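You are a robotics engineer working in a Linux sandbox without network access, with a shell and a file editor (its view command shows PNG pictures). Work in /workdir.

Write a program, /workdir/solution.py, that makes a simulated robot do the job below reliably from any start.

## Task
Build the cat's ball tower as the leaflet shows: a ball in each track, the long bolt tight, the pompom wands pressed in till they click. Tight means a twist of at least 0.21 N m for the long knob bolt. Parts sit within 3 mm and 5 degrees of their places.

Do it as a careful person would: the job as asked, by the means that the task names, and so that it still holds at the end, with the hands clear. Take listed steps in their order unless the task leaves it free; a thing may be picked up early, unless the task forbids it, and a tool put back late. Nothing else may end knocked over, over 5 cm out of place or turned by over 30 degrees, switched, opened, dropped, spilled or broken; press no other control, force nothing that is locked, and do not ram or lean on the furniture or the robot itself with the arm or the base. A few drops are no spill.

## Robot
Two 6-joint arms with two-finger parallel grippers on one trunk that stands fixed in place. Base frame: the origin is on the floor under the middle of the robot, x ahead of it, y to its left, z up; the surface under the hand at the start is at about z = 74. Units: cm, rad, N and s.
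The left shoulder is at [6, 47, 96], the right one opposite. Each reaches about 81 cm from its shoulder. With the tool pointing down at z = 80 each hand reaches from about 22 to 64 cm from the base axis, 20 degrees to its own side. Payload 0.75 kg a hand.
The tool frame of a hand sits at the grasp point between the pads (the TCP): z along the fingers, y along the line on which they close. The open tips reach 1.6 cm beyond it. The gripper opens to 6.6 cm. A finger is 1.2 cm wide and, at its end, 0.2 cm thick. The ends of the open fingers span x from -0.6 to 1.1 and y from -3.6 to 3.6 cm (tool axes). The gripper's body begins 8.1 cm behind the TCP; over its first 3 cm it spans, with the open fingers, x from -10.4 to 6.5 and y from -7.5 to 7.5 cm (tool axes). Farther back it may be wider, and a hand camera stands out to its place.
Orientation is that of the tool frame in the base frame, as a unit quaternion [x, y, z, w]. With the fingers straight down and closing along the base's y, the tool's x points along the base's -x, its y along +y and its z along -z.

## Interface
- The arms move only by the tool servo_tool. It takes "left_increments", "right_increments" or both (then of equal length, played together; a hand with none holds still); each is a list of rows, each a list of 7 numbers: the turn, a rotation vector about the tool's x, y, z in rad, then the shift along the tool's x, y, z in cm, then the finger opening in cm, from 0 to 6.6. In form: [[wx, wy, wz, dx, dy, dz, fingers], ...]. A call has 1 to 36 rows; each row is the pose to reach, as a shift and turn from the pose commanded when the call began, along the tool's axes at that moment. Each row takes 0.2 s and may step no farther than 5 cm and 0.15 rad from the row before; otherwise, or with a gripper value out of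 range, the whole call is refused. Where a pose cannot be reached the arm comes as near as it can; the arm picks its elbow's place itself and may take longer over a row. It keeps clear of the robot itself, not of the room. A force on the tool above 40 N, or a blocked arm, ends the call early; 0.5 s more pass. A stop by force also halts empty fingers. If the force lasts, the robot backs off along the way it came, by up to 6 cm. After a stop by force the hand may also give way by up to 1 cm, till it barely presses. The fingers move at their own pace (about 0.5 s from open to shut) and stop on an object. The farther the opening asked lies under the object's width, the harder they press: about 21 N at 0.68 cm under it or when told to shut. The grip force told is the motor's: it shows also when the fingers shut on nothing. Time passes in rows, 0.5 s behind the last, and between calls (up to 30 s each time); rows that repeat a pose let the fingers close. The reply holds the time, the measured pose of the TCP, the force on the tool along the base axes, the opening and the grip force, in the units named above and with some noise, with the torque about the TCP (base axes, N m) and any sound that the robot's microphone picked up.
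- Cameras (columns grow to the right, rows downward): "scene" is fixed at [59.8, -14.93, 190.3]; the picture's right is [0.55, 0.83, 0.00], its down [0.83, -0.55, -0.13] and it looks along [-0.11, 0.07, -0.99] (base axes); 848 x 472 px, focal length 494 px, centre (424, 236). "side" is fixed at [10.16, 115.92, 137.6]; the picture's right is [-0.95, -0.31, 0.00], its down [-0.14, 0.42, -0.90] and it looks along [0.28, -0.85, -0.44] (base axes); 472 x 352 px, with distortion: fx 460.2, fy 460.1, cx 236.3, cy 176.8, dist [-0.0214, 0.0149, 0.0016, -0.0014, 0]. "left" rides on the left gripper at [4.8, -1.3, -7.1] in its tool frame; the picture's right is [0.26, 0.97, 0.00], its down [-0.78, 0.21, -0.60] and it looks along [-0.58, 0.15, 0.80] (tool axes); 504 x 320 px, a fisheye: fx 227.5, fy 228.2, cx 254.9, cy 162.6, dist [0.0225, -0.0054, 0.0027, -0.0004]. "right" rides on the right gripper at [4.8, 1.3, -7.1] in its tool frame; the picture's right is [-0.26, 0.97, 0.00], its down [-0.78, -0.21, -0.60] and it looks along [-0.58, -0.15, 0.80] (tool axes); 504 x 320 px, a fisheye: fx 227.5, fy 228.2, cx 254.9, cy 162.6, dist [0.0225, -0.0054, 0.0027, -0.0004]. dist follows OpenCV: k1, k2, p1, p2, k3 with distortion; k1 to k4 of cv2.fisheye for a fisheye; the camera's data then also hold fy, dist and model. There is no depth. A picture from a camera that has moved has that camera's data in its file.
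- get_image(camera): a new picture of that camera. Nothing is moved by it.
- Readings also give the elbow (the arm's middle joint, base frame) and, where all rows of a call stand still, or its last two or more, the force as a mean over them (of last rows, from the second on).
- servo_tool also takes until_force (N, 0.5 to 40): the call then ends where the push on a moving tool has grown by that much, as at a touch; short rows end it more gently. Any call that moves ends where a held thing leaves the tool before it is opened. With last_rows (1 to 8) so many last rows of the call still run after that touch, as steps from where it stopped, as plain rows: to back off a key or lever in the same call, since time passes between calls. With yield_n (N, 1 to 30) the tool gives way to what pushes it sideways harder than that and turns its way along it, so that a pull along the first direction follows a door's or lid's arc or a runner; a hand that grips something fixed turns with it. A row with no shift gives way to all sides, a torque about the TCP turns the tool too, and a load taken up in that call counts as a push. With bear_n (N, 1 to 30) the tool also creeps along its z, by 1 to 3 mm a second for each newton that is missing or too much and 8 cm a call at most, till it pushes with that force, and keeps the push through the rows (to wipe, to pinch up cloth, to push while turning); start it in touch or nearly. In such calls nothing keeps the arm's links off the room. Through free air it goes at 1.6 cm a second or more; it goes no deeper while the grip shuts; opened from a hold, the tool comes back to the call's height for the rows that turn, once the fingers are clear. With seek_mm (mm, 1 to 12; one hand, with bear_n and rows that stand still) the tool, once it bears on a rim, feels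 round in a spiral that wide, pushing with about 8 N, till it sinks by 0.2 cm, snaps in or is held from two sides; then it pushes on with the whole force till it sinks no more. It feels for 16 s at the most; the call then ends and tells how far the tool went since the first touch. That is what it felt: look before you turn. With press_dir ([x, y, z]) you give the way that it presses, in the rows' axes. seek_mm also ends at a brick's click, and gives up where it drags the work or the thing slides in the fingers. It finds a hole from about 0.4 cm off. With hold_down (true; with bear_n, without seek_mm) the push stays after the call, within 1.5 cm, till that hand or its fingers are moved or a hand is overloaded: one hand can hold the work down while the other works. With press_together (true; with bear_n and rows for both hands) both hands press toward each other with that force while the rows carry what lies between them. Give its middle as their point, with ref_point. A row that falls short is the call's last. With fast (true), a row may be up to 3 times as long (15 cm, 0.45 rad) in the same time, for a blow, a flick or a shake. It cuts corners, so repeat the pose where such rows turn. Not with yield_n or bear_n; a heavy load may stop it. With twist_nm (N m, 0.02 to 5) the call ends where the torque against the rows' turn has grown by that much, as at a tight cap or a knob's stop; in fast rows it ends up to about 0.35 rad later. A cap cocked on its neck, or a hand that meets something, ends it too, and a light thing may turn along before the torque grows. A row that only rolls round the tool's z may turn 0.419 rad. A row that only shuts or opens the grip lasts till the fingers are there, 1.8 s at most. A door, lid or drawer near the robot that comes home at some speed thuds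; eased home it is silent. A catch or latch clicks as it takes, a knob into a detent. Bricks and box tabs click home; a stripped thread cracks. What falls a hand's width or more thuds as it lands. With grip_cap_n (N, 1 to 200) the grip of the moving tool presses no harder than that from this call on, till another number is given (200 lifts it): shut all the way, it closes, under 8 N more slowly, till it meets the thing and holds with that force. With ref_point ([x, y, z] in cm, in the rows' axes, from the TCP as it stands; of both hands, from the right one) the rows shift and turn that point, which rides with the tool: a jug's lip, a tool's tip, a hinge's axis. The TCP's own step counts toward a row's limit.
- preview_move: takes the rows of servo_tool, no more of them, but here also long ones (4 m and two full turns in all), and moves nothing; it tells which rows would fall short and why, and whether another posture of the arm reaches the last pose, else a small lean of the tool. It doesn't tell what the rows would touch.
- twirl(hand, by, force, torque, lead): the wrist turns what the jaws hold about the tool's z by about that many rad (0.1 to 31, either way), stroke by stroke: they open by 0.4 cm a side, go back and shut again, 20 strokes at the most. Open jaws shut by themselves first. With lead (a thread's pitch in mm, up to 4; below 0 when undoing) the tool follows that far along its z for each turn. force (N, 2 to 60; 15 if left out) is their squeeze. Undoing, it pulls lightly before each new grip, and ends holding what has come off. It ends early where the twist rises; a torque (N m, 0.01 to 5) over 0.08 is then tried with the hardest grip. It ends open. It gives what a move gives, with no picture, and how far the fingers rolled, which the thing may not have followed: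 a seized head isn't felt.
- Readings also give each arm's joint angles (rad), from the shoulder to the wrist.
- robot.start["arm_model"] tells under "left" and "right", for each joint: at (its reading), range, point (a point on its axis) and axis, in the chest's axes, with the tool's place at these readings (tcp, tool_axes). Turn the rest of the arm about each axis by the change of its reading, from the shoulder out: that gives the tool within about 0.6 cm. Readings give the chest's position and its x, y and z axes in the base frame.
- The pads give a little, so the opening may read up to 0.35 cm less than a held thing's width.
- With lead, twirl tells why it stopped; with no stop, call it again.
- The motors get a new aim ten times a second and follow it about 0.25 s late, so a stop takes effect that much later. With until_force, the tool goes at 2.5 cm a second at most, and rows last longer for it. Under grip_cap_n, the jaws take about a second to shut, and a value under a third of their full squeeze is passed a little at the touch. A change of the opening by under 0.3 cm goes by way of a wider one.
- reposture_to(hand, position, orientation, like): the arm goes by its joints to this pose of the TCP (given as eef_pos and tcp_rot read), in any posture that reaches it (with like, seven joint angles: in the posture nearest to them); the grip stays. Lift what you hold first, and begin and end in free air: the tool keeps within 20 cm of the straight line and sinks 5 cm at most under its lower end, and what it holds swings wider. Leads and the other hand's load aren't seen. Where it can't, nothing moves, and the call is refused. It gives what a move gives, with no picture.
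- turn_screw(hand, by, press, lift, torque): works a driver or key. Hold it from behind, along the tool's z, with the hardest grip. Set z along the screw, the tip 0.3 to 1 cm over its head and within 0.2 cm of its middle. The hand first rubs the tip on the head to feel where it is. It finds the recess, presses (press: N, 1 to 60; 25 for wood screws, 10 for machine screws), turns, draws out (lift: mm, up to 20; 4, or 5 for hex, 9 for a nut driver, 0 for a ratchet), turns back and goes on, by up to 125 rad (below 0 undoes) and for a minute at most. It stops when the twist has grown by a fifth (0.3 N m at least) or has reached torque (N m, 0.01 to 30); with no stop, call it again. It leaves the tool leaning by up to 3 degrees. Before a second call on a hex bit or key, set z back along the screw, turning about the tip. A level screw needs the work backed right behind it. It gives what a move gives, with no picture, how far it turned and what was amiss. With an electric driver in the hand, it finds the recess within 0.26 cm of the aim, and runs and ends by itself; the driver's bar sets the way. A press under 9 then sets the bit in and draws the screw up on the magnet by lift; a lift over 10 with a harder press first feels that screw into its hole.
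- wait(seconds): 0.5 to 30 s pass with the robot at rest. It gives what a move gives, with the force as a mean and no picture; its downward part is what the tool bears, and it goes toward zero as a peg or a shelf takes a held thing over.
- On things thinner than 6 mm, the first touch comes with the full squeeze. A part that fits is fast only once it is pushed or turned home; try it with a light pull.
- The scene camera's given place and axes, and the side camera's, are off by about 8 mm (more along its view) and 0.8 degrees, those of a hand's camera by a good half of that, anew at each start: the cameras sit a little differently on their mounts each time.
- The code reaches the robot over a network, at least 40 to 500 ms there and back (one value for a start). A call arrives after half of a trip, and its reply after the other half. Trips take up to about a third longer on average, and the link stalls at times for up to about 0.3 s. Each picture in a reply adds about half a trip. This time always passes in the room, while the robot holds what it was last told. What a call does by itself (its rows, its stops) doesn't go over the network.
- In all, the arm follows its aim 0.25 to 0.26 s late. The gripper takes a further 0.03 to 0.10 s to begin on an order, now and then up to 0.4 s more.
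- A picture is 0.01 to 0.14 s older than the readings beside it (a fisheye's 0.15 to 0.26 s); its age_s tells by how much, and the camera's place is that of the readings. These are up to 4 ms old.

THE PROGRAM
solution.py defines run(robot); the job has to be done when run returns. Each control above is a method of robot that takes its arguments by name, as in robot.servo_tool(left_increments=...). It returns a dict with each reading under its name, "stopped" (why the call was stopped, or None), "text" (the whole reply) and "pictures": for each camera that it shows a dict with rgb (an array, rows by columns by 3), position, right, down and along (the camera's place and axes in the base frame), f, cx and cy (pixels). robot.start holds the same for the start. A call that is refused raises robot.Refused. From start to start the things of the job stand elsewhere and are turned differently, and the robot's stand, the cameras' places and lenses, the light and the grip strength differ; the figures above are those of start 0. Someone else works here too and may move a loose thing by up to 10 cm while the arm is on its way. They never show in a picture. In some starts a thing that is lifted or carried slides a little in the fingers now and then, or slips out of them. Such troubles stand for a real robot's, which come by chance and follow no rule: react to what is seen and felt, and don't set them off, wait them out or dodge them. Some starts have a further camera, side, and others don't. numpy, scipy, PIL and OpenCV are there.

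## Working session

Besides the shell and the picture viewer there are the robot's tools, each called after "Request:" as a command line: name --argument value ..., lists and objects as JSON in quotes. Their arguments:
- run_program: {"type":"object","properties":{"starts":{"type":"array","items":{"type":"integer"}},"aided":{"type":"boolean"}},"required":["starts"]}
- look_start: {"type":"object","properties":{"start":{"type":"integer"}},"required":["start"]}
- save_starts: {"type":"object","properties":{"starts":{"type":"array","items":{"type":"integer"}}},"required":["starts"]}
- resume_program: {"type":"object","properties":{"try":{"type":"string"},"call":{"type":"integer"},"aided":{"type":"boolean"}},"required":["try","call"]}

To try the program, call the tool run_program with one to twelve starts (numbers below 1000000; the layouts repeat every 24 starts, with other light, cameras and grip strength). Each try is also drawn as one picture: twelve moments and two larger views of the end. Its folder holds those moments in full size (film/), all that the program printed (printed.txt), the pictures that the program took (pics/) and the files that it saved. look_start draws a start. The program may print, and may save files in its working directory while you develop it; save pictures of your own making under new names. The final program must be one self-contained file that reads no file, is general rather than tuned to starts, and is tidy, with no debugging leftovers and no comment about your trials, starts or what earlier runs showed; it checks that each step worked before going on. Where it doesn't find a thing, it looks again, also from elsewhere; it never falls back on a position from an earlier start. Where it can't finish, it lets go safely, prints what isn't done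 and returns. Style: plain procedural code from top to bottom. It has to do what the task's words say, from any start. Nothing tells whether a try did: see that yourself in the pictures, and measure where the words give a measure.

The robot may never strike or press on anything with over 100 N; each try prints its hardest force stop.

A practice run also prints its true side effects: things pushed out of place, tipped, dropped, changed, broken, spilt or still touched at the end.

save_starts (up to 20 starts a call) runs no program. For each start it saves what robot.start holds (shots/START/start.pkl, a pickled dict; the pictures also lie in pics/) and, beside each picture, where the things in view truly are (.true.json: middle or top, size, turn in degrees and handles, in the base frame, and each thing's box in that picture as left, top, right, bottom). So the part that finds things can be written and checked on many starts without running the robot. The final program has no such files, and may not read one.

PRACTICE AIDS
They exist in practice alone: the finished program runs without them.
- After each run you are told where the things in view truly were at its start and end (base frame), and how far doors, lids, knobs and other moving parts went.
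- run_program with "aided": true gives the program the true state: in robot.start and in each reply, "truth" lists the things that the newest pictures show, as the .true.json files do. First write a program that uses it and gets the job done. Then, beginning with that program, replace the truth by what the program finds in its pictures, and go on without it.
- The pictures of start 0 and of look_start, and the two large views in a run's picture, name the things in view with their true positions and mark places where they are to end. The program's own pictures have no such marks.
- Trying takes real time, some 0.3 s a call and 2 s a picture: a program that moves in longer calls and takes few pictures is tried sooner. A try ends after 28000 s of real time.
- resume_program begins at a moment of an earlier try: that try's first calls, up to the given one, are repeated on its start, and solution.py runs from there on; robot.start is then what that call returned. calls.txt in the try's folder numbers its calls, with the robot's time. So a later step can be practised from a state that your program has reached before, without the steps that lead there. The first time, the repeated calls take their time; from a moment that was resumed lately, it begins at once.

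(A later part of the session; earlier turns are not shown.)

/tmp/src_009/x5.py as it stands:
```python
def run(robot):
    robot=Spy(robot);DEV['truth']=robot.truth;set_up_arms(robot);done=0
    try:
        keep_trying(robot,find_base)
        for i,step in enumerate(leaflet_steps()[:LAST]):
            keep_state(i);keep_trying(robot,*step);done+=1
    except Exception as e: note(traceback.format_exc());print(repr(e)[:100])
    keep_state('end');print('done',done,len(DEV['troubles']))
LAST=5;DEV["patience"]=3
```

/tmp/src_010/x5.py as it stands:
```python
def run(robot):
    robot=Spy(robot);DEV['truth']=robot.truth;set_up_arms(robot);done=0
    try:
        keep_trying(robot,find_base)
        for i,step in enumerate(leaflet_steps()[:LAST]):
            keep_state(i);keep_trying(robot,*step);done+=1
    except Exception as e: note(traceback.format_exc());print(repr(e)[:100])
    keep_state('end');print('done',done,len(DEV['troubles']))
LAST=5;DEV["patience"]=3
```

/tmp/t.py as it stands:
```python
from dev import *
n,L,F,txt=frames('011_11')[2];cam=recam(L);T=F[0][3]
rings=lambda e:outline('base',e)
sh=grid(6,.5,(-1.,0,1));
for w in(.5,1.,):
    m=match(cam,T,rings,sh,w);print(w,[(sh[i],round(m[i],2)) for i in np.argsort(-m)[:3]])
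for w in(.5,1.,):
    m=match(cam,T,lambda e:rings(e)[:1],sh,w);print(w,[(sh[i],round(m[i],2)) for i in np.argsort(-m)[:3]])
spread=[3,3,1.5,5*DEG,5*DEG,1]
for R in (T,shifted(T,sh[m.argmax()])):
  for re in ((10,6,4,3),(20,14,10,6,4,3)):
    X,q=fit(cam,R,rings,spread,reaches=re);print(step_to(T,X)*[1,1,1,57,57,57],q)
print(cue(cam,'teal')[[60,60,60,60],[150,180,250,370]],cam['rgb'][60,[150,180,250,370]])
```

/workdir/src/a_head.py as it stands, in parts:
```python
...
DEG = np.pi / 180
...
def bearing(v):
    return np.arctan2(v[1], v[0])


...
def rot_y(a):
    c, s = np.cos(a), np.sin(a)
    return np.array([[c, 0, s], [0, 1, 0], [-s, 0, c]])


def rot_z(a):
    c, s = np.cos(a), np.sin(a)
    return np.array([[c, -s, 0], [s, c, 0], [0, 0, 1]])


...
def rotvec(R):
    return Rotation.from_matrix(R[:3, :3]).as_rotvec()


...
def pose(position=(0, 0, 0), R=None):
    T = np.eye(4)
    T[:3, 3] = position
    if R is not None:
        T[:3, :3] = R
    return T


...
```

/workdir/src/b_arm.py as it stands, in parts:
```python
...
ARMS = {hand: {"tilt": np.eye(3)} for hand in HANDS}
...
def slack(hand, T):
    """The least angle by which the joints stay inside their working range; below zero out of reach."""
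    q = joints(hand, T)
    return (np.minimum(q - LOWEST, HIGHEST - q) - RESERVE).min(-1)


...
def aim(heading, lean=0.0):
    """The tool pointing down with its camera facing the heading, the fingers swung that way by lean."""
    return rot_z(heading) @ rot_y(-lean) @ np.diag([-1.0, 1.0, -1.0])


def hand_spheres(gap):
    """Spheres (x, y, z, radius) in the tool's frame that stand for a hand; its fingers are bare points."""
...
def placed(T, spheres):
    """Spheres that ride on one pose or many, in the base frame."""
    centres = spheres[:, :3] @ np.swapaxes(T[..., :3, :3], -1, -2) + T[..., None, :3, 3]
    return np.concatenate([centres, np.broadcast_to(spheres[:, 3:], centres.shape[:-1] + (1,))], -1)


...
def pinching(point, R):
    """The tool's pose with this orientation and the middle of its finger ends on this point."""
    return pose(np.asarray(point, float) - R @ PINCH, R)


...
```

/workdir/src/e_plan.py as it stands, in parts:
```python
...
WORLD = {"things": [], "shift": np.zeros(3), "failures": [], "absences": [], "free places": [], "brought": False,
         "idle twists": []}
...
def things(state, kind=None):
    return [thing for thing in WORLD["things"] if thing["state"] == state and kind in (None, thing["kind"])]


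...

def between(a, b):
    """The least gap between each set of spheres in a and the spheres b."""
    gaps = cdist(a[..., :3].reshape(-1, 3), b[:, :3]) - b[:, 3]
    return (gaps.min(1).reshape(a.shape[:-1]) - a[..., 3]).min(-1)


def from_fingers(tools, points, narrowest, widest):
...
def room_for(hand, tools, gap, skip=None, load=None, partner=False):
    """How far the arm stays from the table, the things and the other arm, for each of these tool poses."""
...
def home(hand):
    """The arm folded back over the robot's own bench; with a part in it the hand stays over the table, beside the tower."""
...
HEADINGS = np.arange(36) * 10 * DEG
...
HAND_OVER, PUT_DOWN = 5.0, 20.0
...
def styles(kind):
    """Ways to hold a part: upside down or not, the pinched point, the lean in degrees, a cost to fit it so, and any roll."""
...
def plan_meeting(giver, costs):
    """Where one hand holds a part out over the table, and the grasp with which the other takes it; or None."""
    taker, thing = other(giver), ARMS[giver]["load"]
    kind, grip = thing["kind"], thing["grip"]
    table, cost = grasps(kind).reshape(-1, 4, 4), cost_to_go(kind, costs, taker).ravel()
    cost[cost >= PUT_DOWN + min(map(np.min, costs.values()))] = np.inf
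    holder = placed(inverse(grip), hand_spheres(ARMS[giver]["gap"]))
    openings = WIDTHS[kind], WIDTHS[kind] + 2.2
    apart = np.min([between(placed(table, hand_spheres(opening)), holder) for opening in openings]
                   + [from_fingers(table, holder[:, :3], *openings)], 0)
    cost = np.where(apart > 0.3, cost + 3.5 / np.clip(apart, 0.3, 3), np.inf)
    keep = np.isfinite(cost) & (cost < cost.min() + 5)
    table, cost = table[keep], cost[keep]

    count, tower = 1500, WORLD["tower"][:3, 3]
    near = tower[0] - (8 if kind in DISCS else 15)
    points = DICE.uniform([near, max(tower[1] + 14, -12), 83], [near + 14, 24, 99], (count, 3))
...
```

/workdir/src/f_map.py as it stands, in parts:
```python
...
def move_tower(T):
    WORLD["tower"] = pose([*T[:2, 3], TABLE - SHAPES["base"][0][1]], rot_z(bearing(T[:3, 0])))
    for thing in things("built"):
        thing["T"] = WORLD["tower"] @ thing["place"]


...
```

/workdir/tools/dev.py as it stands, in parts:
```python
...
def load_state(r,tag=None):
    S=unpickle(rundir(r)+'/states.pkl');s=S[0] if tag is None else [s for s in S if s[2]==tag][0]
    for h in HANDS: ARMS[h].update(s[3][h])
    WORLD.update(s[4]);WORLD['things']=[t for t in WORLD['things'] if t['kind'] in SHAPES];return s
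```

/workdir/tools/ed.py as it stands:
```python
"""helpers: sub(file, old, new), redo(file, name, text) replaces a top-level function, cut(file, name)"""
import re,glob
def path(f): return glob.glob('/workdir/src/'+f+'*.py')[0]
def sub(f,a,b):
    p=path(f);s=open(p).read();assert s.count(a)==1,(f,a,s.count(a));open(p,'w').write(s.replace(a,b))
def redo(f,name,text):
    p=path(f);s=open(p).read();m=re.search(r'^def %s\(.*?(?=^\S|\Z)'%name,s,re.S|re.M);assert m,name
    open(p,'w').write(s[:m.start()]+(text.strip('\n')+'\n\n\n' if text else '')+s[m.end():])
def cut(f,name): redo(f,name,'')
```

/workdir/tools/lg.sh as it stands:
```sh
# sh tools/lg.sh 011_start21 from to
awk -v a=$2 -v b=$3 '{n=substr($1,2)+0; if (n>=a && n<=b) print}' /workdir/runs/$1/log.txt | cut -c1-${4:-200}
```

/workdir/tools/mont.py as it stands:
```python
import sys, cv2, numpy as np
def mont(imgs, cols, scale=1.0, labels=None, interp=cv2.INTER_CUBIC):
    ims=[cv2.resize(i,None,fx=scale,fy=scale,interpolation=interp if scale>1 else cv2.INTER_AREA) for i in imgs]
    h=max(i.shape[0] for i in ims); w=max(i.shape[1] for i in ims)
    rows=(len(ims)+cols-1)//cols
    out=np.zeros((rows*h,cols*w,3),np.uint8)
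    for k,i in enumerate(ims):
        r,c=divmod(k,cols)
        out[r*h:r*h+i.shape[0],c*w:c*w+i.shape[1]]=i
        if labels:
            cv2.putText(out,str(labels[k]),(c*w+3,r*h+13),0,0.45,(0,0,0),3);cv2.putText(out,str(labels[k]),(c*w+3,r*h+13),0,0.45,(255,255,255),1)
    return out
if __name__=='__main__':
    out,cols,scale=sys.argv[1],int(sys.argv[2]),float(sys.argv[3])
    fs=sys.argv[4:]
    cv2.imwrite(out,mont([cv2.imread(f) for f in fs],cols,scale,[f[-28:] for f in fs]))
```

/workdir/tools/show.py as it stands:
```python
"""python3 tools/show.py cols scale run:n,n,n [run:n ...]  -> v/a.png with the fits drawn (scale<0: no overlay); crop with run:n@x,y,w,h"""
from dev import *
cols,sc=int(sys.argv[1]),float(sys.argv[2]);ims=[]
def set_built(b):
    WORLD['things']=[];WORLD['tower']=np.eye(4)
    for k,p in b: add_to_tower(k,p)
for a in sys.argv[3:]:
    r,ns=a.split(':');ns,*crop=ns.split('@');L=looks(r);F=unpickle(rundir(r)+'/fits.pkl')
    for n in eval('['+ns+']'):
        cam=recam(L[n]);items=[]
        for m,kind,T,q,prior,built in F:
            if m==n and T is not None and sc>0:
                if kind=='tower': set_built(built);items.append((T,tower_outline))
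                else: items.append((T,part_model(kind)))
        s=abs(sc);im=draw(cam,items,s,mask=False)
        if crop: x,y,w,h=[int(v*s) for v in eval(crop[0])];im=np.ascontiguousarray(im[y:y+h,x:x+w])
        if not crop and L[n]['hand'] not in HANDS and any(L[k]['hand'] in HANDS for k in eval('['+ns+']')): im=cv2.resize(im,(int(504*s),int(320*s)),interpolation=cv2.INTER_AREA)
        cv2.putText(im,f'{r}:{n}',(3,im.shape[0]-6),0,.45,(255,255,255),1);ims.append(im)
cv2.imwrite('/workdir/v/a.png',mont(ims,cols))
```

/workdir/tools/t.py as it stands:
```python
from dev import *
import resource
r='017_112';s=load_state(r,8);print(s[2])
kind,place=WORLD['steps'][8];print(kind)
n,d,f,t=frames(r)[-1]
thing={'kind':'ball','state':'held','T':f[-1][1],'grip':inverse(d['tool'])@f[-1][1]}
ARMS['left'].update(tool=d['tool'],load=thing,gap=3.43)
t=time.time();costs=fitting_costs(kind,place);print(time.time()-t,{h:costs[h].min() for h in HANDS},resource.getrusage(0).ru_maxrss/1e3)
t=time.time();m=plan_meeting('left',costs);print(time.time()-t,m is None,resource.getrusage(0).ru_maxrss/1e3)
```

```bash
cd /workdir && python3 - <<'E'
import sys; sys.path.insert(0,'tools')
from ed import *
redo('e','between','''def between(a, b):
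    """The least gap between each set of spheres in a and the spheres b."""
    batches = np.array_split(a[..., :3].reshape(-1, 3), 1 + a.size // 8000)
    gaps = np.concatenate([(cdist(centres, b[:, :3]) - b[:, 3]).min(1) for centres in batches])
    return (gaps.reshape(a.shape[:-1]) - a[..., 3]).min(-1)
''')
sub('e','''    cost[cost >= PUT_DOWN + min(map(np.min, costs.values()))] = np.inf
''','''    cost[cost >= PUT_DOWN + min(map(np.min, costs.values()))] = np.inf
    unrolled = np.repeat([len(style) == 4 for style in styles(kind)], len(HEADINGS))
    table, cost = table[unrolled], cost[unrolled]
''')
E
python3 tools/t.py; sh tools/lg.sh 017_start105 49 90 150 | grep -v "fit tower\|look .* scene" | sed "s/survey {.*'post'/survey post/" | head -50;  sh tools/lg.sh 017_start105 500 620 150 | grep -v "trim\|fit tower\|look .* scene" | sed "s/survey {.*'post'/survey post/" | head -120
```

```text
8
ball
0.341463565826416 {'left': np.float64(7.526040965391983), 'right': np.float64(0.8858923547075133)} 124.824
0.628286600112915 False 124.824
[49 86s] lower 2.2/11.2 1.3/11.9 1.2/11.8 0.3/10.8 0.3/10.3 0.5/9.8 0.5/9.3 1.5/8.0 0.7/6.5 0.5/6.0 0.9/5.4 1.3/4.7 0.3/3.6 0.5/2.8 0.8/1.9 0.8/1.7 0.
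[50 86s] look 14 right
[50 86s]   fit post q 0.64 [ 54.23 -20.51  78.32] axis [0.   0.04 1.  ] [-0.01 -0.05  0.   -0.9   0.9  -0.04]
[50 86s]   grip [-0.02  0.01  1.11] [-0.63 -0.01 -0.78]
[50 86s]   tilt right [3.1  0.79 0.01]
[50 86s]    part post foot [ 2.38 -0.11 -0.37] axis [0.1  2.27] yaw 29.94 F [-1.6  2.7  5.2]
[50 86s] threaded post 0
[55 93s] look 15 right
[55 93s]   tilt right [3.18 0.66 0.02]
[55 93s]   fit post q 0.8 [2.5  0.21 1.35] axis [0.02 0.05 1.  ] [ 0.1   0.21 -0.15 -2.81  1.26  0.2 ]
[55 93s]   fit post q 0.63 [ 2.38 -0.07  1.59] axis [-0.02 -0.02  1.  ] [-0.02 -0.07 -0.81  1.19 -1.18  1.03]
[55 93s] seat post [ 0.1   0.21 -0.15] 0.03 3.1 0.8
[55 93s] STATE 1
[57 98s] survey post: [93, 93, 93
[57 98s]   rank [59.31 -8.02 75.15] right 29.96 100
[57 98s] pick post right [59.31 -8.02 75.15] -7.54 lean 75.0 z -1.05 lying
[59 109s] look 17 right
[59 109s]   fit post q 0.78 [59.1  -8.52 74.49] axis [ 0.54 -0.84  0.  ] [ 0.04  0.25 -0.66 -0.21 -0.13  2.12]
[59 109s]   fit post q 0.78 [59.1  -8.52 74.49] axis [ 0.54 -0.84  0.  ] [-0.21 -0.5  -0.66 -0.21 -0.13  2.12]
[59 109s] cups 0 34.55 -1.05
[61 115s] look 18 right
[61 115s]   fit post q 0.63 [59.11 -8.6  74.49] axis [ 0.54 -0.84  0.01] [ 0.02  0.17  0.   -0.42 -0.27 -0.49]
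[61 115s]   fit post q 0.63 [59.11 -8.6  74.49] axis [ 0.54 -0.84  0.01] [ 0.02 -0.08  0.   -0.42 -0.27 -0.49]
[61 115s]   fit post q 0.63 [59.11 -8.62 74.53] axis [ 0.53 -0.85  0.02] [ 0.    0.08 -0.11 -0.58 -0.37 -0.35]
[62 118s] trim [ 0.04 -0.03  0.28  0.05 -0.1  -0.47]
[63 118s] look 19 right
[63 118s]   fit post q 0.58 [59.03 -8.65 74.52] axis [ 0.54 -0.84  0.02] [-0.08 -0.05  0.03 -0.34 -0.22  0.01]
[65 121s] trim [-0.32 -0.47 -1.14 -1.37  1.06  0.46]
[66 121s] look 20 right
[66 121s]   fit post q 0.63 [59.15 -8.36 74.41] axis [ 0.51 -0.86  0.04] [ 0.12  0.29 -0.11 -1.09 -0.66 -1.55]
[68 124s] trim [-0.37 -0.33 -1.02 -0.44  0.9   0.04]
[68 124s] TROUBLE the fingers do not get to the post 
[71 131s] survey post: [93, 93, 9
[71 131s]   rank [59.58 -8.09 75.18] right 29.19 100
[71 131s] pick post right [59.58 -8.09 75.18] -2.31 lean 75.0 z -1.05 lying
[73 142s] look 22 right
[73 142s]   fit post q 0.79 [59.45 -8.17 74.44] axis [ 0.51 -0.86 -0.01] [ 0.11  0.16 -0.74  0.46  0.26  2.07]
[73 142s]   fit post q 0.79 [59.45 -8.17 74.44] axis [ 0.51 -0.86 -0.01] [-0.14 -0.09 -0.74  0.46  0.26  2.07]
[73 142s] cups 0 31.21 -1.05
[74 145s] trim [-0.03  0.24  0.05  0.05 -0.43  0.03]
[75 145s] look 23 right
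[75 145s]   fit post q 0.86 [59.41 -8.24 74.43] axis [ 0.51 -0.86 -0.01] [-0.04 -0.07 -0.01  0.31  0.18 -0.06]
[77 148s] trim [-0.49 -0.26 -0.74 -0.75  1.15  0.03]
[78 149s] trim [-0.35 -0.22 -0.7  -0.78  1.06 -0.05]
[79 150s] trim [-0.3  -0.19 -0.69 -0.79  0.81 -0.11]
[80 150s] look 24 right
[80 150s]   fit post q 0.81 [60.  -8.1 74.4] axis [ 0.61 -0.79 -0.02] [ 0.59  0.15 -0.03  0.1   0.07  6.75]
[82 154s] trim [ 0.15 -0.74 -0.52 -1.04  0.39  0.17]
[83 155s] trim [ 0.2  -0.71 -0.48 -0.43  0.64 -0.31]
[84 156s] trim [ 0.24 -0.69 -0.46 -0.22  0.86 -0.5 ]
[503 812s] look 139 right
[503 812s]   tilt right [ 2.78  1.9  -0.02]
[503 812s]   fit post q 0.81 [-1.26  2.06 11.57] axis [-0.03 -0.    1.  ] [-0.06 -0.02  0.07  0.11 -1.49 -0.02]
[503 812s]   fit post q 0.71 [-1.36  2.06 11.7 ] axis [-0.  0.  1.] [-0.16 -0.02 -0.7  -0.03 -0.26 -0.07]
[503 812s] seat post [-0.06 -0.02  0.07] 0.02 1.5 0.81
[503 812s] STATE 12
[505 816s] survey post: [83]} 0
[505 816s]   rank [61.25 -7.83 75.16] left 100 100
[505 816s] pick post left [61.25 -7.83 75.16] 112.0 lean lying
[507 824s] look 141 right
[507 824s]   fit post q 0.66 [61.04 -7.8  74.43] axis [ 0.62 -0.78  0.02] [ 0.29  0.03 -0.73 -0.75 -0.57  3.95]
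[507 824s]   fit post q 0.66 [61.04 -7.8  74.43] axis [ 0.62 -0.78  0.02] [-0.21  0.03 -0.73 -0.75 -0.57  3.95]
[507 824s]   fit post q 0.66 [61.08 -7.79 74.37] axis [ 0.62 -0.79  0.03] [ 0.13  0.01 -0.2  -1.47 -1.2  -1.12]
[507 824s]   fit post q 0.69 [ 55.09 -21.34  88.53] axis [ 0.   -0.02  1.  ] [-0.57  0.95  0.24  0.86  0.42 -0.02]
[509 827s] look 142 right
[509 827s]   fit post q 0.17 [ 55.11 -21.03  88.86] axis [ 0.01 -0.02  1.  ] [ 0.27  0.06  0.33 -0.01  0.05  0.  ]
[509 827s]   fit post q 0.17 [ 55.11 -21.03  88.86] axis [ 0.01 -0.02  1.  ] [ 0.02  0.31  0.33 -0.01  0.05  0.  ]
[509 827s]   fit post q 0.45 [ 53.67 -18.32  86.48] axis [ 0.82 -0.57 -0.  ] [ 0.09  0.15 -0.32  0.06  0.1   1.64]
[509 827s]   fit post q 0.14 [ 52.87 -17.55  87.1 ] axis [ 0.54 -0.84  0.01] [-0.26 -0.87  0.23 -0.63 -0.4   1.21]
[509 827s] TROUBLE the post is not where it was seen 
[512 833s] survey post: [83]} 0
[512 833s]   rank [61.01 -7.83 75.16] left 100 100
[512 833s] pick post left [61.01 -7.83 75.16] 118.0 lean lying
[514 840s] look 144 right
[514 840s]   fit post q 0.71 [60.89 -7.79 74.61] axis [ 0.61 -0.79  0.03] [ 0.37  0.04 -0.55 -1.19 -0.88  3.68]
[514 840s]   fit post q 0.71 [60.89 -7.79 74.61] axis [ 0.61 -0.79  0.03] [-0.13  0.04 -0.55 -1.19 -0.88  3.68]
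[514 840s] cups 0 inf 0.8
[514 840s] TROUBLE the right hand cannot get at the post 
[518 848s] survey post: [82]} 0
[518 848s]   rank [60.95 -7.8  75.16] left 100 100
[518 848s] pick post left [60.95 -7.8  75.16] 124.0 lean lying
[520 855s] look 146 right
[520 855s]   fit post q 0.72 [61.13 -7.79 74.32] axis [ 0.62 -0.79  0.01] [ 0.43  0.01 -0.84 -0.55 -0.41  4.41]
[520 855s]   fit post q 0.72 [61.13 -7.79 74.32] axis [ 0.62 -0.79  0.01] [ 0.18  0.01 -0.84 -0.55 -0.41  4.41]
[520 855s] cups 0 inf 0.8
[520 855s] TROUBLE the right hand cannot get at the post 
[524 862s] survey post: [83]} 0
[524 862s]   rank [61.02 -7.82 75.16] left 100 100
[524 862s] pick post left [61.02 -7.82 75.16] 130.0 lean lying
[526 870s] look 148 right
[526 870s]   fit post q 0.68 [60.98 -7.79 74.49] axis [ 0.62 -0.79  0.  ] [ 0.46  0.02 -0.67 -0.15 -0.12  4.06]
[526 870s]   fit post q 0.68 [60.98 -7.79 74.49] axis [ 0.62 -0.79  0.  ] [-0.04  0.02 -0.67 -0.15 -0.12  4.06]
[526 870s]   fit post q 0.68 [60.99 -7.79 74.47] axis [ 0.62 -0.78 -0.  ] [ 0.09 -0.   -0.12 -0.06 -0.06 -0.25]
[526 870s]   fit post q 0.61 [ 56.14 -23.    88.16] axis [-0.04  0.04  1.  ] [-0.04  0.05 -0.   -2.08 -2.14  0.01]
[526 870s] cups 0 inf 0.8
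[526 870s] TROUBLE the right hand cannot get at the post 
[530 878s] survey post: [82]} 0
[530 878s]   rank [61.02 -7.79 75.17] left 100 100
[530 878s] pick post left [61.02 -7.79 75.17] 136.0 lean lying
[532 885s] look 150 right
[532 885s]   fit post q 0.67 [60.94 -7.79 74.55] axis [ 0.62 -0.78  0.01] [ 0.42 -0.   -0.62 -0.35 -0.26  4.87]
[532 885s]   fit post q 0.67 [60.94 -7.79 74.55] axis [ 0.62 -0.78  0.01] [-0.08 -0.   -0.62 -0.35 -0.26  4.87]
[532 885s]   fit post q 0.67 [60.96 -7.79 74.53] axis [ 0.62 -0.78  0.01] [ 0.08  0.01 -0.13 -0.53 -0.43 -0.52]
[532 885s]   fit post q 0.59 [ 56.13 -22.98  88.13] axis [-0.04  0.03  1.  ] [-0.05  0.07  0.01 -1.68 -1.89  0.02]
[532 885s] cups 0 inf 0.8
[532 885s] TROUBLE the right hand cannot get at the post 
[536 893s] survey post: [79]} 0
[536 893s]   rank [61.01 -7.77 75.18] left 100 100
[536 893s] pick post left [61.01 -7.77 75.18] 142.0 lean lying
[538 900s] look 152 right
[538 900s]   fit post q 0.7 [60.99 -7.75 74.48] axis [ 0.61 -0.79  0.02] [ 0.48  0.03 -0.7  -0.88 -0.65  5.42]
[538 900s]   fit post q 0.7 [60.99 -7.75 74.48] axis [ 0.61 -0.79  0.02] [-0.02  0.03 -0.7  -0.88 -0.65  5.42]
[538 900s]   fit post q 0.69 [61.01 -7.75 74.45] axis [ 0.62 -0.79  0.01] [ 0.08  0.01 -0.13 -0.9  -0.74 -0.85]
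[538 900s]   fit post q 0.64 [ 56.1  -22.89  88.19] axis [-0.05  0.05  1.  ] [-0.07  0.11  0.02 -2.88 -2.66  0.03]
[538 900s] cups 0 inf 0.8
[538 900s] TROUBLE the right hand cannot get at the post 
[541 907s] survey post: [80]} 0
[541 907s]   rank [60.98 -7.77 75.17] left 100 100
[541 907s] pick post left [60.98 -7.77 75.17] 148.0 lean lying
[543 914s] look 154 right
[543 914s]   fit post q 0.64 [60.93 -7.79 74.5 ] axis [ 0.61 -0.79  0.02] [ 0.44 -0.03 -0.67 -1.04 -0.76  4.72]
[543 914s]   fit post q 0.64 [60.93 -7.79 74.5 ] axis [ 0.61 -0.79  0.02] [-0.06 -0.03 -0.67 -1.04 -0.76  4.72]
[543 914s]   fit post q 0.63 [ 56.08 -22.99  88.09] axis [-0.05  0.06  1.  ] [-0.08  0.13  0.03 -3.35 -2.87  0.02]
[543 914s]   fit post q 0.64 [61.01 -7.8  74.38] axis [ 0.61 -0.79  0.04] [ 0.23 -0.01 -0.32 -2.04 -1.48 -1.69]
[543 914s] cups 0 inf 0.8
[543 914s] TROUBLE the right hand cannot get at the post 
[546 922s] survey post: []} 0
[546 922s] pick post left [71.57 30.02 75.3 ] 11.92 lean 120.0 z -1.05 lying
[548 930s] look 156 left
[548 930s]   fit post q 0.51 [73.64 28.09 76.83] axis [ 1.    0.07 -0.01] [-0.94 -0.17  1.53 -0.06  0.66 -4.22]
[548 930s]   fit post q 0.51 [73.64 28.09 76.83] axis [ 1.    0.07 -0.01] [ 2.06 -1.92  1.53 -0.06  0.66 -4.22]
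[548 930s]   fit post q 0.36 [72.65 28.01 76.65] axis [0.13 0.01 0.99] [ 0.36  0.01  0.08 -0.58  7.43 -0.01]
[548 930s]   fit post q 0.38 [79.59 28.24 75.16] axis [-0.97  0.22  0.04] [-0.04  0.22  0.04  0.19  2.1  -8.5 ]
[548 930s] TROUBLE the post is not where it was seen 
[551 938s] survey post: [83]} 0
[551 938s]   rank [60.97 -7.81 75.16] left 100 100
[551 938s] pick post left [60.97 -7.81 75.16] 154.0 lean lying
[553 945s] look 158 right
[553 945s]   fit post q 0.65 [60.97 -7.8  74.52] axis [ 0.63 -0.78  0.  ] [ 0.25  0.01 -0.64 -0.11 -0.08  4.16]
[553 945s]   fit post q 0.65 [60.97 -7.8  74.52] axis [ 0.63 -0.78  0.  ] [-0.    0.01 -0.64 -0.11 -0.08  4.16]
[553 945s]   fit post q 0.68 [ 55.07 -21.29  88.53] axis [ 0.01 -0.02  1.  ] [-0.6   0.97  0.25  0.93  0.59  0.04]
[553 945s]   fit post q 0.65 [60.97 -7.8  74.52] axis [ 0.63 -0.77 -0.01] [ 0.06  0.01 -0.1   0.14  0.16  0.13]
[555 948s] look 159 right
[555 948s]   fit post q 0.0 [ 54.2  -21.28  88.42] axis [ 0.01 -0.02  1.  ] [-0.12  0.01 -0.11 -0.01 -0.03 -0.  ]
[555 948s]   fit post q 0.0 [ 54.2  -21.28  88.42] axis [ 0.01 -0.02  1.  ] [-0.87  0.01 -0.11 -0.01 -0.03 -0.  ]
[555 948s]   fit post q 0.46 [ 51.33 -17.18  86.52] axis [-1.    0.05  0.02] [ 0.15 -0.83 -0.31  0.03  0.99 -0.57]
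[555 948s]   fit post q 0.25 [ 54.42 -18.38  86.99] axis [ 0.95 -0.31 -0.02] [ 0.28 -0.36  0.11  0.35  1.14 -0.71]
[555 948s] TROUBLE the post is not where it was seen 
[557 952s] survey post: [83]} 0
[557 952s]   rank [60.85 -7.8  75.16] left 100 100
[557 952s] pick post left [60.85 -7.8  75.16] 160.0 lean lying
[559 960s] look 161 right
[559 960s]   fit post q 0.64 [60.97 -7.76 74.47] axis [ 0.61 -0.79  0.02] [ 0.37  0.04 -0.68 -0.85 -0.64  3.69]
[559 960s]   fit post q 0.64 [60.97 -7.76 74.47] axis [ 0.61 -0.79  0.02] [ 0.12  0.04 -0.68 -0.85 -0.64  3.69]
[559 960s]   fit post q 0.76 [ 54.95 -21.12  88.58] axis [ 0. -0.  1.] [-0.55  0.86  0.22  0.21  0.34  0.05]
[559 960s]   fit post q 0.66 [61.02 -7.74 74.39] axis [ 0.59 -0.81  0.08] [ 0.11  0.03 -0.2  -3.52 -2.92 -2.72]
[561 963s] look 162 right
[561 963s]   fit post q 0.0 [ 54.38 -21.64  88.42] axis [ 0.   -0.01  1.  ] [-0.32 -0.03 -0.16  0.04 -0.12 -0.  ]
[561 963s]   fit post q 0.0 [ 54.38 -21.64  88.42] axis [ 0.   -0.01  1.  ] [-0.57 -0.53 -0.16  0.04 -0.12 -0.  ]
[561 963s]   fit post q 0.27 [ 52.73 -18.6   86.73] axis [ 0.91 -0.42 -0.  ] [-0.13  0.1  -0.1   0.03  0.03  1.87]
[561 963s]   fit post q 0.64 [ 54.74 -21.46  87.83] axis [-0.04 -0.03  1.  ] [-0.93 -0.76 -0.56  1.83 -2.24  0.  ]
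[563 966s] look 163 right
[563 966s]   fit post q 0.87 [ 54.55 -21.45  88.29] axis [-0.03 -0.01  1.  ] [-0.19  0.01  0.46 -1.36  0.43 -0.63]
[565 968s] look 164 right
[565 968s]   fit post q 0.8 [ 54.62 -21.38  88.21] axis [-0.01  0.01  1.  ] [ 0.07  0.07 -0.09 -0.89  1.47 -0.21]
[568 972s] gap post 1.44
[570 974s] look 165 right
[570 974s]   fit post q 0.72 [ 54.68 -21.1   93.42] axis [0.02 0.01 1.  ] [-0.2  -0.11  0.11 -0.6   1.54 -0.  ]
[570 974s]   grip [0.13 0.08 1.02] [-0.27 -0.   -0.96]
[570 974s] placing 0.3
```

```bash
cd /workdir && python3 tools/show.py 3 1 017_105:17,19,20,22,23,24,141; sh tools/lg.sh 017_start105 0 20 150 | grep "rank\|pick"; sh tools/lg.sh 017_start105 85 200 150 | grep "rank\|pick"; for r in runs/015_start57 runs/014_start33 runs/013_start9; do [ -d $r ] && grep -h "rank \[5\|rank \[6\|TROUBLE\|pick.*lying" $r/log.txt | head -8; done; ls runs | tr '\n' ' '
```

```text
[15 41s]   rank [60.01 -7.98 75.15] right 37.96 100
[15 41s] pick post right [58.87 -0.55 76.66] 0.43 lean 38.0 z 0.8 
[89 164s]   rank [60.43 -7.96 75.2 ] left 100 100
[89 164s] pick post right [33.49 -0.78 76.77] 1.42 lean 23.0 z 0.8 
[122 212s]   rank [60.56 -8.04 75.2 ] left 100 100
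[122 212s] pick post right [39.7   0.65 76.74] 1.44 lean 23.0 z 0.8 
[158 260s] pick ball right [52.53 -0.35 76.22] -0.58 lean 28.0 z 0.0 
[180 309s] pick wide left [56.52 13.79 76.49] 5.12 lean 12.0 z -0.85 
[27 66s]   rank [58.34 -8.67 75.15] right 26.82 100
[27 66s] pick post right [58.34 -8.67 75.15] -10.68 lean 90.0 z -1.05 lying
[43 96s] TROUBLE the fingers do not get to the post 
[46 103s]   rank [58.89 -8.48 75.16] right 28.3 100
[46 103s] pick post right [58.89 -8.48 75.16] -3.2 lean 75.0 z -1.05 lying
[705 1183s] TROUBLE the roof has gone from under the hand 
[756 1263s] pick bolt right [ 68.36 -34.4   75.92] 13.17 lean 90.0 z -12.0 lying
[776 1306s] TROUBLE the bolt does not come to sit well in a hand 
003_start0 004_start0 004_start10 004_start6 005_start0 005_start1 005_start10 005_start18 006_start0 006_start10 007_start10 008_start4 009_start0 009_start1 009_start10 009_start12 009_start18 009_start3 009_start4 009_start6 010_start0 010_start1 010_start10 010_start3 010_start4 010_start6 011_start0 011_start1 011_start11 011_start13 011_start16 011_start2 011_start21 011_start3 011_start4 011_start5 011_start8 011_start9 012_start24 012_start25 012_start26 012_start27 012_start28 012_start31 012_start34 012_start37 012_start40 012_start43 012_start44 012_start47 013_start44 014_start44 015_start49 015_start51 015_start52 015_start53 015_start56 015_start57 015_start60 015_start61 015_start64 015_start66 015_start69 015_start70 016_start72 016_start74 016_start78 016_start79 016_start82 016_start83 016_start86 016_start87 016_start89 016_start91 016_start92 016_start95 017_start100 017_start105 017_start108 017_start109 017_start110 017_start111 017_start112 017_start117 017_start118 017_start97 017_start98 017_start99 
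```

View /workdir/v/a.png

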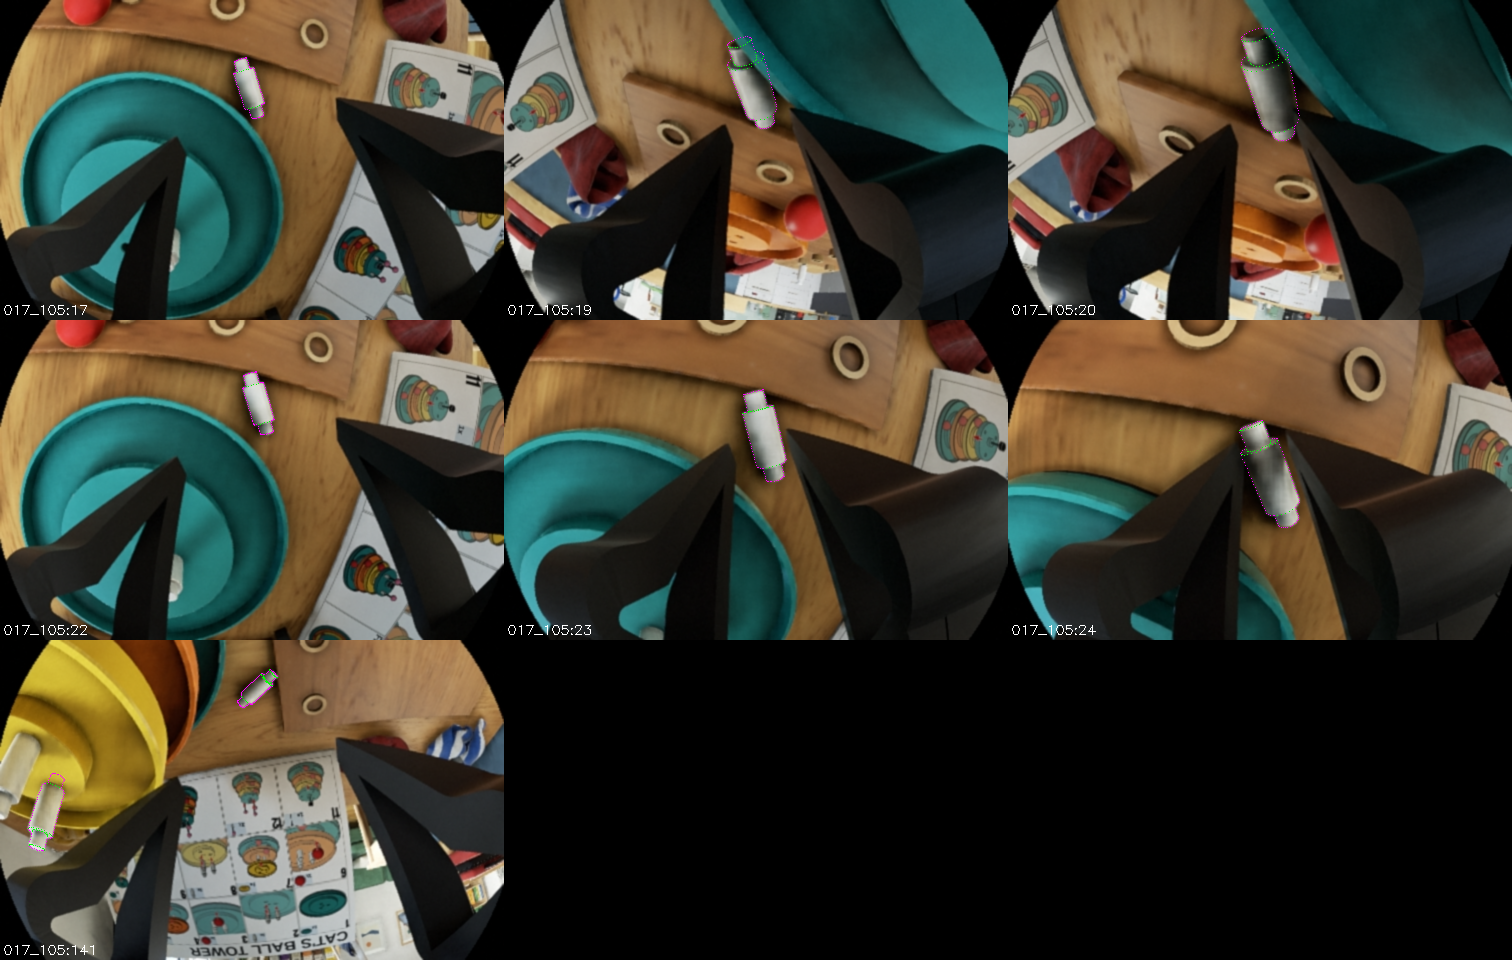

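```bash
cd /workdir && cat > tools/t.py <<'E'
from dev import *
r='017_105';s=load_state(r,1)
ARMS['left']['tool']=home('left');print(rotvec(ARMS['right']['tilt'])/DEG, WORLD['tower'][:3,3])
WORLD['things']=things('built')+things('fixed','leaflet')
for tilt in (ARMS['right']['tilt'],np.eye(3)):
  ARMS['right']['tilt']=tilt
  for name,c,ax,base in (('start',(59.2,-8.8),(.515,-.857),(52.5,-21)),('pushed',(60.5,-8.3),(.6,-.8),(52.2,-21.5))):
    move_tower(pose([*base,0]))
    T=pose([*c,74.81],rot_z(bearing(ax))@rot_y(np.pi/2));thing={'kind':'post','state':'loose','T':T}
    for skew in (0,-15,-30,-45,15,30):
        gap=1.62/np.cos(skew*DEG)+abs(np.tan(skew*DEG))+.8
        P=list(product((-1.05,0,1.05),(45,60,75,90,105,120,135,-45,-60,-75,-90,-105,-120,-135),range(-50,51,3)))
        tools=np.array([T@pose(R=rot_z((h+180*(l<0))*DEG))@pinching((0,0,u),aim(0,l*DEG)@rot_z(skew*DEG)) for u,l,h in P])
        ok=(slack('right',tools)>0)&(tools[:,2,2]<-.3)
        tl=tools[ok];P=np.array(P)[ok]
        room=room_for('right',tl,gap,skip=thing);dig=74-placed(tl,hand_spheres(gap))[...,2].min(-1)
        k=np.argmax(room-np.maximum(dig-.3,0)*2)
        print(name,skew,ok.sum(),P[k],'room %.2f dig %.2f'%(room[k],dig[k]),tl[k][:3,2])
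E
python3 tools/t.py
```

```text
[3.18 0.66 0.02] [ 51.62 -20.6   76.8 ]
start 0 289 [-1.05 90.   19.  ] room -0.02 dig 0.12 [ 0.28  0.17 -0.95]
start -15 280 [  0. -90.  22.] room -0.15 dig 0.27 [ 0.32  0.19 -0.93]
start -30 280 [  -1.05 -105.     25.  ] room -0.17 dig 0.29 [ 0.48 -0.01 -0.88]
start -45 284 [ -1.05 105.    25.  ] room -0.17 dig 0.16 [ 0.48 -0.01 -0.88]
start 15 288 [-1.05 90.   19.  ] room 0.06 dig 0.20 [ 0.28  0.17 -0.95]
start 30 279 [-1.05 90.   19.  ] room -0.10 dig 0.26 [ 0.28  0.17 -0.95]
pushed 0 226 [  -1.05 -105.     25.  ] room 0.36 dig 0.34 [ 0.48  0.04 -0.88]
pushed -15 218 [  -1.05 -105.     25.  ] room 0.23 dig 0.34 [ 0.48  0.04 -0.88]
pushed -30 216 [  -1.05 -105.     25.  ] room 0.04 dig 0.29 [ 0.48  0.04 -0.88]
pushed -45 212 [  -1.05 -105.     25.  ] room 0.02 dig 0.16 [ 0.48  0.04 -0.88]
pushed 15 217 [ -1.05 -90.    22.  ] room 0.23 dig 0.27 [ 0.3   0.22 -0.93]
pushed 30 217 [ -1.05 -75.    25.  ] room 0.17 dig 0.29 [ 0.17  0.45 -0.88]
start 0 277 [ -1.05 105.    22.  ] room 0.03 dig 0.29 [ 0.44 -0.04 -0.9 ]
start -15 274 [ -1.05 105.    22.  ] room -0.10 dig 0.27 [ 0.44 -0.04 -0.9 ]
start -30 281 [  -1.05 -105.     25.  ] room -0.17 dig 0.29 [ 0.48 -0.01 -0.88]
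start -45 280 [ -1.05 105.    22.  ] room -0.16 dig 0.07 [ 0.44 -0.04 -0.9 ]
start 15 280 [-1.05 90.   19.  ] room 0.06 dig 0.20 [ 0.28  0.17 -0.95]
start 30 281 [-1.05 90.   19.  ] room -0.10 dig 0.26 [ 0.28  0.17 -0.95]
pushed 0 223 [  -1.05 -105.     25.  ] room 0.36 dig 0.34 [ 0.48  0.04 -0.88]
pushed -15 222 [   0. -105.   22.] room 0.18 dig 0.27 [ 0.44  0.01 -0.9 ]
pushed -30 219 [ -1.05 120.    31.  ] room 0.25 dig 0.30 [ 0.66 -0.13 -0.74]
pushed -45 221 [  -1.05 -105.     25.  ] room 0.02 dig 0.16 [ 0.48  0.04 -0.88]
pushed 15 220 [ -1.05 -90.    22.  ] room 0.23 dig 0.27 [ 0.3   0.22 -0.93]
pushed 30 220 [ -1.05 -75.    25.  ] room 0.17 dig 0.29 [ 0.17  0.45 -0.88]
```

```bash
cd /workdir && wc -l src/* && ls runs | tail -30 && cat tools/build.sh && cat src/y_dev.py src/x5.py src/x7.py
```

```text
   140 src/a_head.py
   321 src/b_arm.py
   425 src/c_vision.py
   133 src/d_find.py
   330 src/e_plan.py
   276 src/f_map.py
   323 src/g_hand.py
   444 src/h_fit.py
   108 src/k_main.py
    60 src/x0.py
    83 src/x1.py
    90 src/x2.py
    75 src/x3.py
    19 src/x4.py
     1 src/x5.py
    42 src/x6.py
    16 src/x7.py
    79 src/y_dev.py
  2965 total
015_start60
015_start61
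015_start64
015_start66
015_start69
015_start70
016_start72
016_start74
016_start78
016_start79
016_start82
016_start83
016_start86
016_start87
016_start89
016_start91
016_start92
016_start95
017_start100
017_start105
017_start108
017_start109
017_start110
017_start111
017_start112
017_start117
017_start118
017_start97
017_start98
017_start99
cd /workdir; cat src/[a-w]_*.py src/y_dev.py $1 > solution.py; python3 -c "import solution"
import pickle, time, traceback, sys
np.set_printoptions(precision=2, suppress=True, linewidth=220)
DEV = {"n": 0, "t": 0.0, "calls": 0, "troubles": [], "patience": 5}


def note(*a):
    with open("log.txt", "a") as f:
        print("[%d %.0fs]" % (DEV["calls"], DEV["t"]), *[round(float(x), 2) if isinstance(x, (float, np.floating)) else x for x in a], file=f)


def keep_look(cam, hand):
    DEV["n"] += 1
    cam["n"], cam["T0"] = DEV["n"], cam["T"]
    d = {k: v for k, v in cam.items() if k not in ("rgb", "free", "cues")}
    d.update(hand=hand, png=cv2.imencode(".png", DEV["raw"][..., ::-1])[1], call=DEV["calls"])
    if hand in ARMS:
        d.update(tool=ARMS[hand]["tool"], gap=ARMS[hand]["gap"])
    with open("looks.pkl", "ab") as f:
        pickle.dump(d, f)
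    note("look", DEV["n"], hand)


def keep_fit(cam, kind, T, quality, prior=None, quiet=False):
    with open("fits.pkl", "ab") as f:
        back = cam["T0"] @ inverse(cam["T"])
        pickle.dump((cam.get("n"), kind, back @ T, quality, None if prior is None else back @ prior, [(t["kind"], t["place"]) for t in things("built")] if kind == "tower" else None), f)
    if not quiet: note("  fit", kind, "q", quality, T[:3, 3], "axis", T[:3, 2], "" if prior is None else step_to(prior, T) * [1, 1, 1, 57, 57, 57])


def keep_state(tag, *extra):
    with open("states.pkl", "ab") as f:
        pickle.dump((DEV["calls"], DEV["t"], tag, {h: dict(a, eye={k: v for k, v in a["eye"].items() if k not in ("rgb", "cues")}) for h, a in ARMS.items()}, {k: v for k, v in globals().get("WORLD", {}).items() if k != "view"}, extra), f)
    note("STATE", tag)


class Spy:
    def __init__(self, robot):
        self.r = robot
        self.start = robot.start
        self.Refused = robot.Refused
        self.truth = robot.start.get("truth")

    def __getattr__(self, name):
        def call(**k):
            r = getattr(self.r, name)(**k)
            DEV["calls"] += 1
            DEV["t"] = r.get("time_s", DEV["t"])
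            if r.get("truth"):
                self.truth = DEV["truth"] = r["truth"]
            if name == "get_image":
                DEV["raw"] = np.asarray(r["pictures"][k["camera"]]["rgb"])
            else:
                with open("moves.pkl", "ab") as f:
                    pickle.dump((DEV["calls"], name, k, {h: ARMS[h].get("command") for h in HANDS}, {a: b for a, b in r.items() if a not in ("pictures", "text")}), f)
            plain = ("eef_pos", "tcp_rot", "contact_force", "wrist_torque", "finger_gap", "grasp_force", "joint angles", "elbow", "mean force", "z of")
            extra = {a: b for a, b in r.items() if b is not None and not a.endswith(plain) and not a.startswith(("chest", "stopped in", "stops so")) and a not in ("text", "truth", "pictures", "time_s", "taken")}
            if extra:
                note("  !!", name, extra)
            return r
        return call


def true_things(name):
    return [t for t in DEV["truth"] if name in t["name"]]


def note_part(hand, tag="part"):
    X = part_now(hand)
    kind = ARMS[hand]["load"]["kind"]
    extra = ""
    if DEV.get("truth") and tag == "part" and kind in DISCS:
        name = {"wide": "wide", "narrow": "narrow", "roof": "roof"}[kind]
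        a, b = true_things(name), true_things("base")
        if a and b:
            R = WORLD["tower"][:3, :3]
            extra = ("TRUE", R.T @ (np.array(a[0]["centre"]) - b[0]["centre"]), "yaw", wrap(a[0]["yaw"] - b[0]["yaw"], 120), "tilt", a[0]["tilt"], "base", b[0]["centre"])
    note("  ", tag, kind, "foot", apply(X, SHAPES[kind][0][1] * UP), "axis", X[:2, 2] * 57.3, "yaw", wrap(bearing(X[:3, 0]) / DEG, 120), "F", ARMS[hand]["force"], *extra)


DEV["patience"]=14
import base64,zlib
def run(robot):
    robot=Spy(robot);DEV['truth']=robot.truth
    S=pickle.loads(zlib.decompress(base64.b64decode(STATES)))
    s=min(S,key=lambda s:sum(length(s[3][h]['tool'][:3,3]-robot.start.get(h+'_eef_pos',0)) for h in HANDS))
    for h in HANDS: ARMS[h].update(s[3][h])
    WORLD.update(s[4]);WORLD['things']=[t for t in WORLD['things'] if t['kind'] in SHAPES];DEV['calls']=s[0];first=s[2];note('resume',s[0],list(robot.start)[:30])
    DEV.update(cap=(200,14)[s[0]//2%2],push=4,twist=.3,strokes=40);note('key',DEV['cap'],DEV['push'])
    try:
        for i,(kind,place) in enumerate(WORLD['steps']):
            if i>=(16 if first=='tighten' else first): keep_state(i);keep_trying(robot,fit_part,kind,place)
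            if kind=='bolt' and (first=='tighten' or first<16): keep_state('tighten');keep_trying(robot,tighten_bolt,place)
        for h in HANDS: park(robot,h)
    except Exception as e: note(traceback.format_exc());print(repr(e)[:100])
    keep_state('end');print('done',i,len(DEV['troubles']))
DEV["patience"]=1
```

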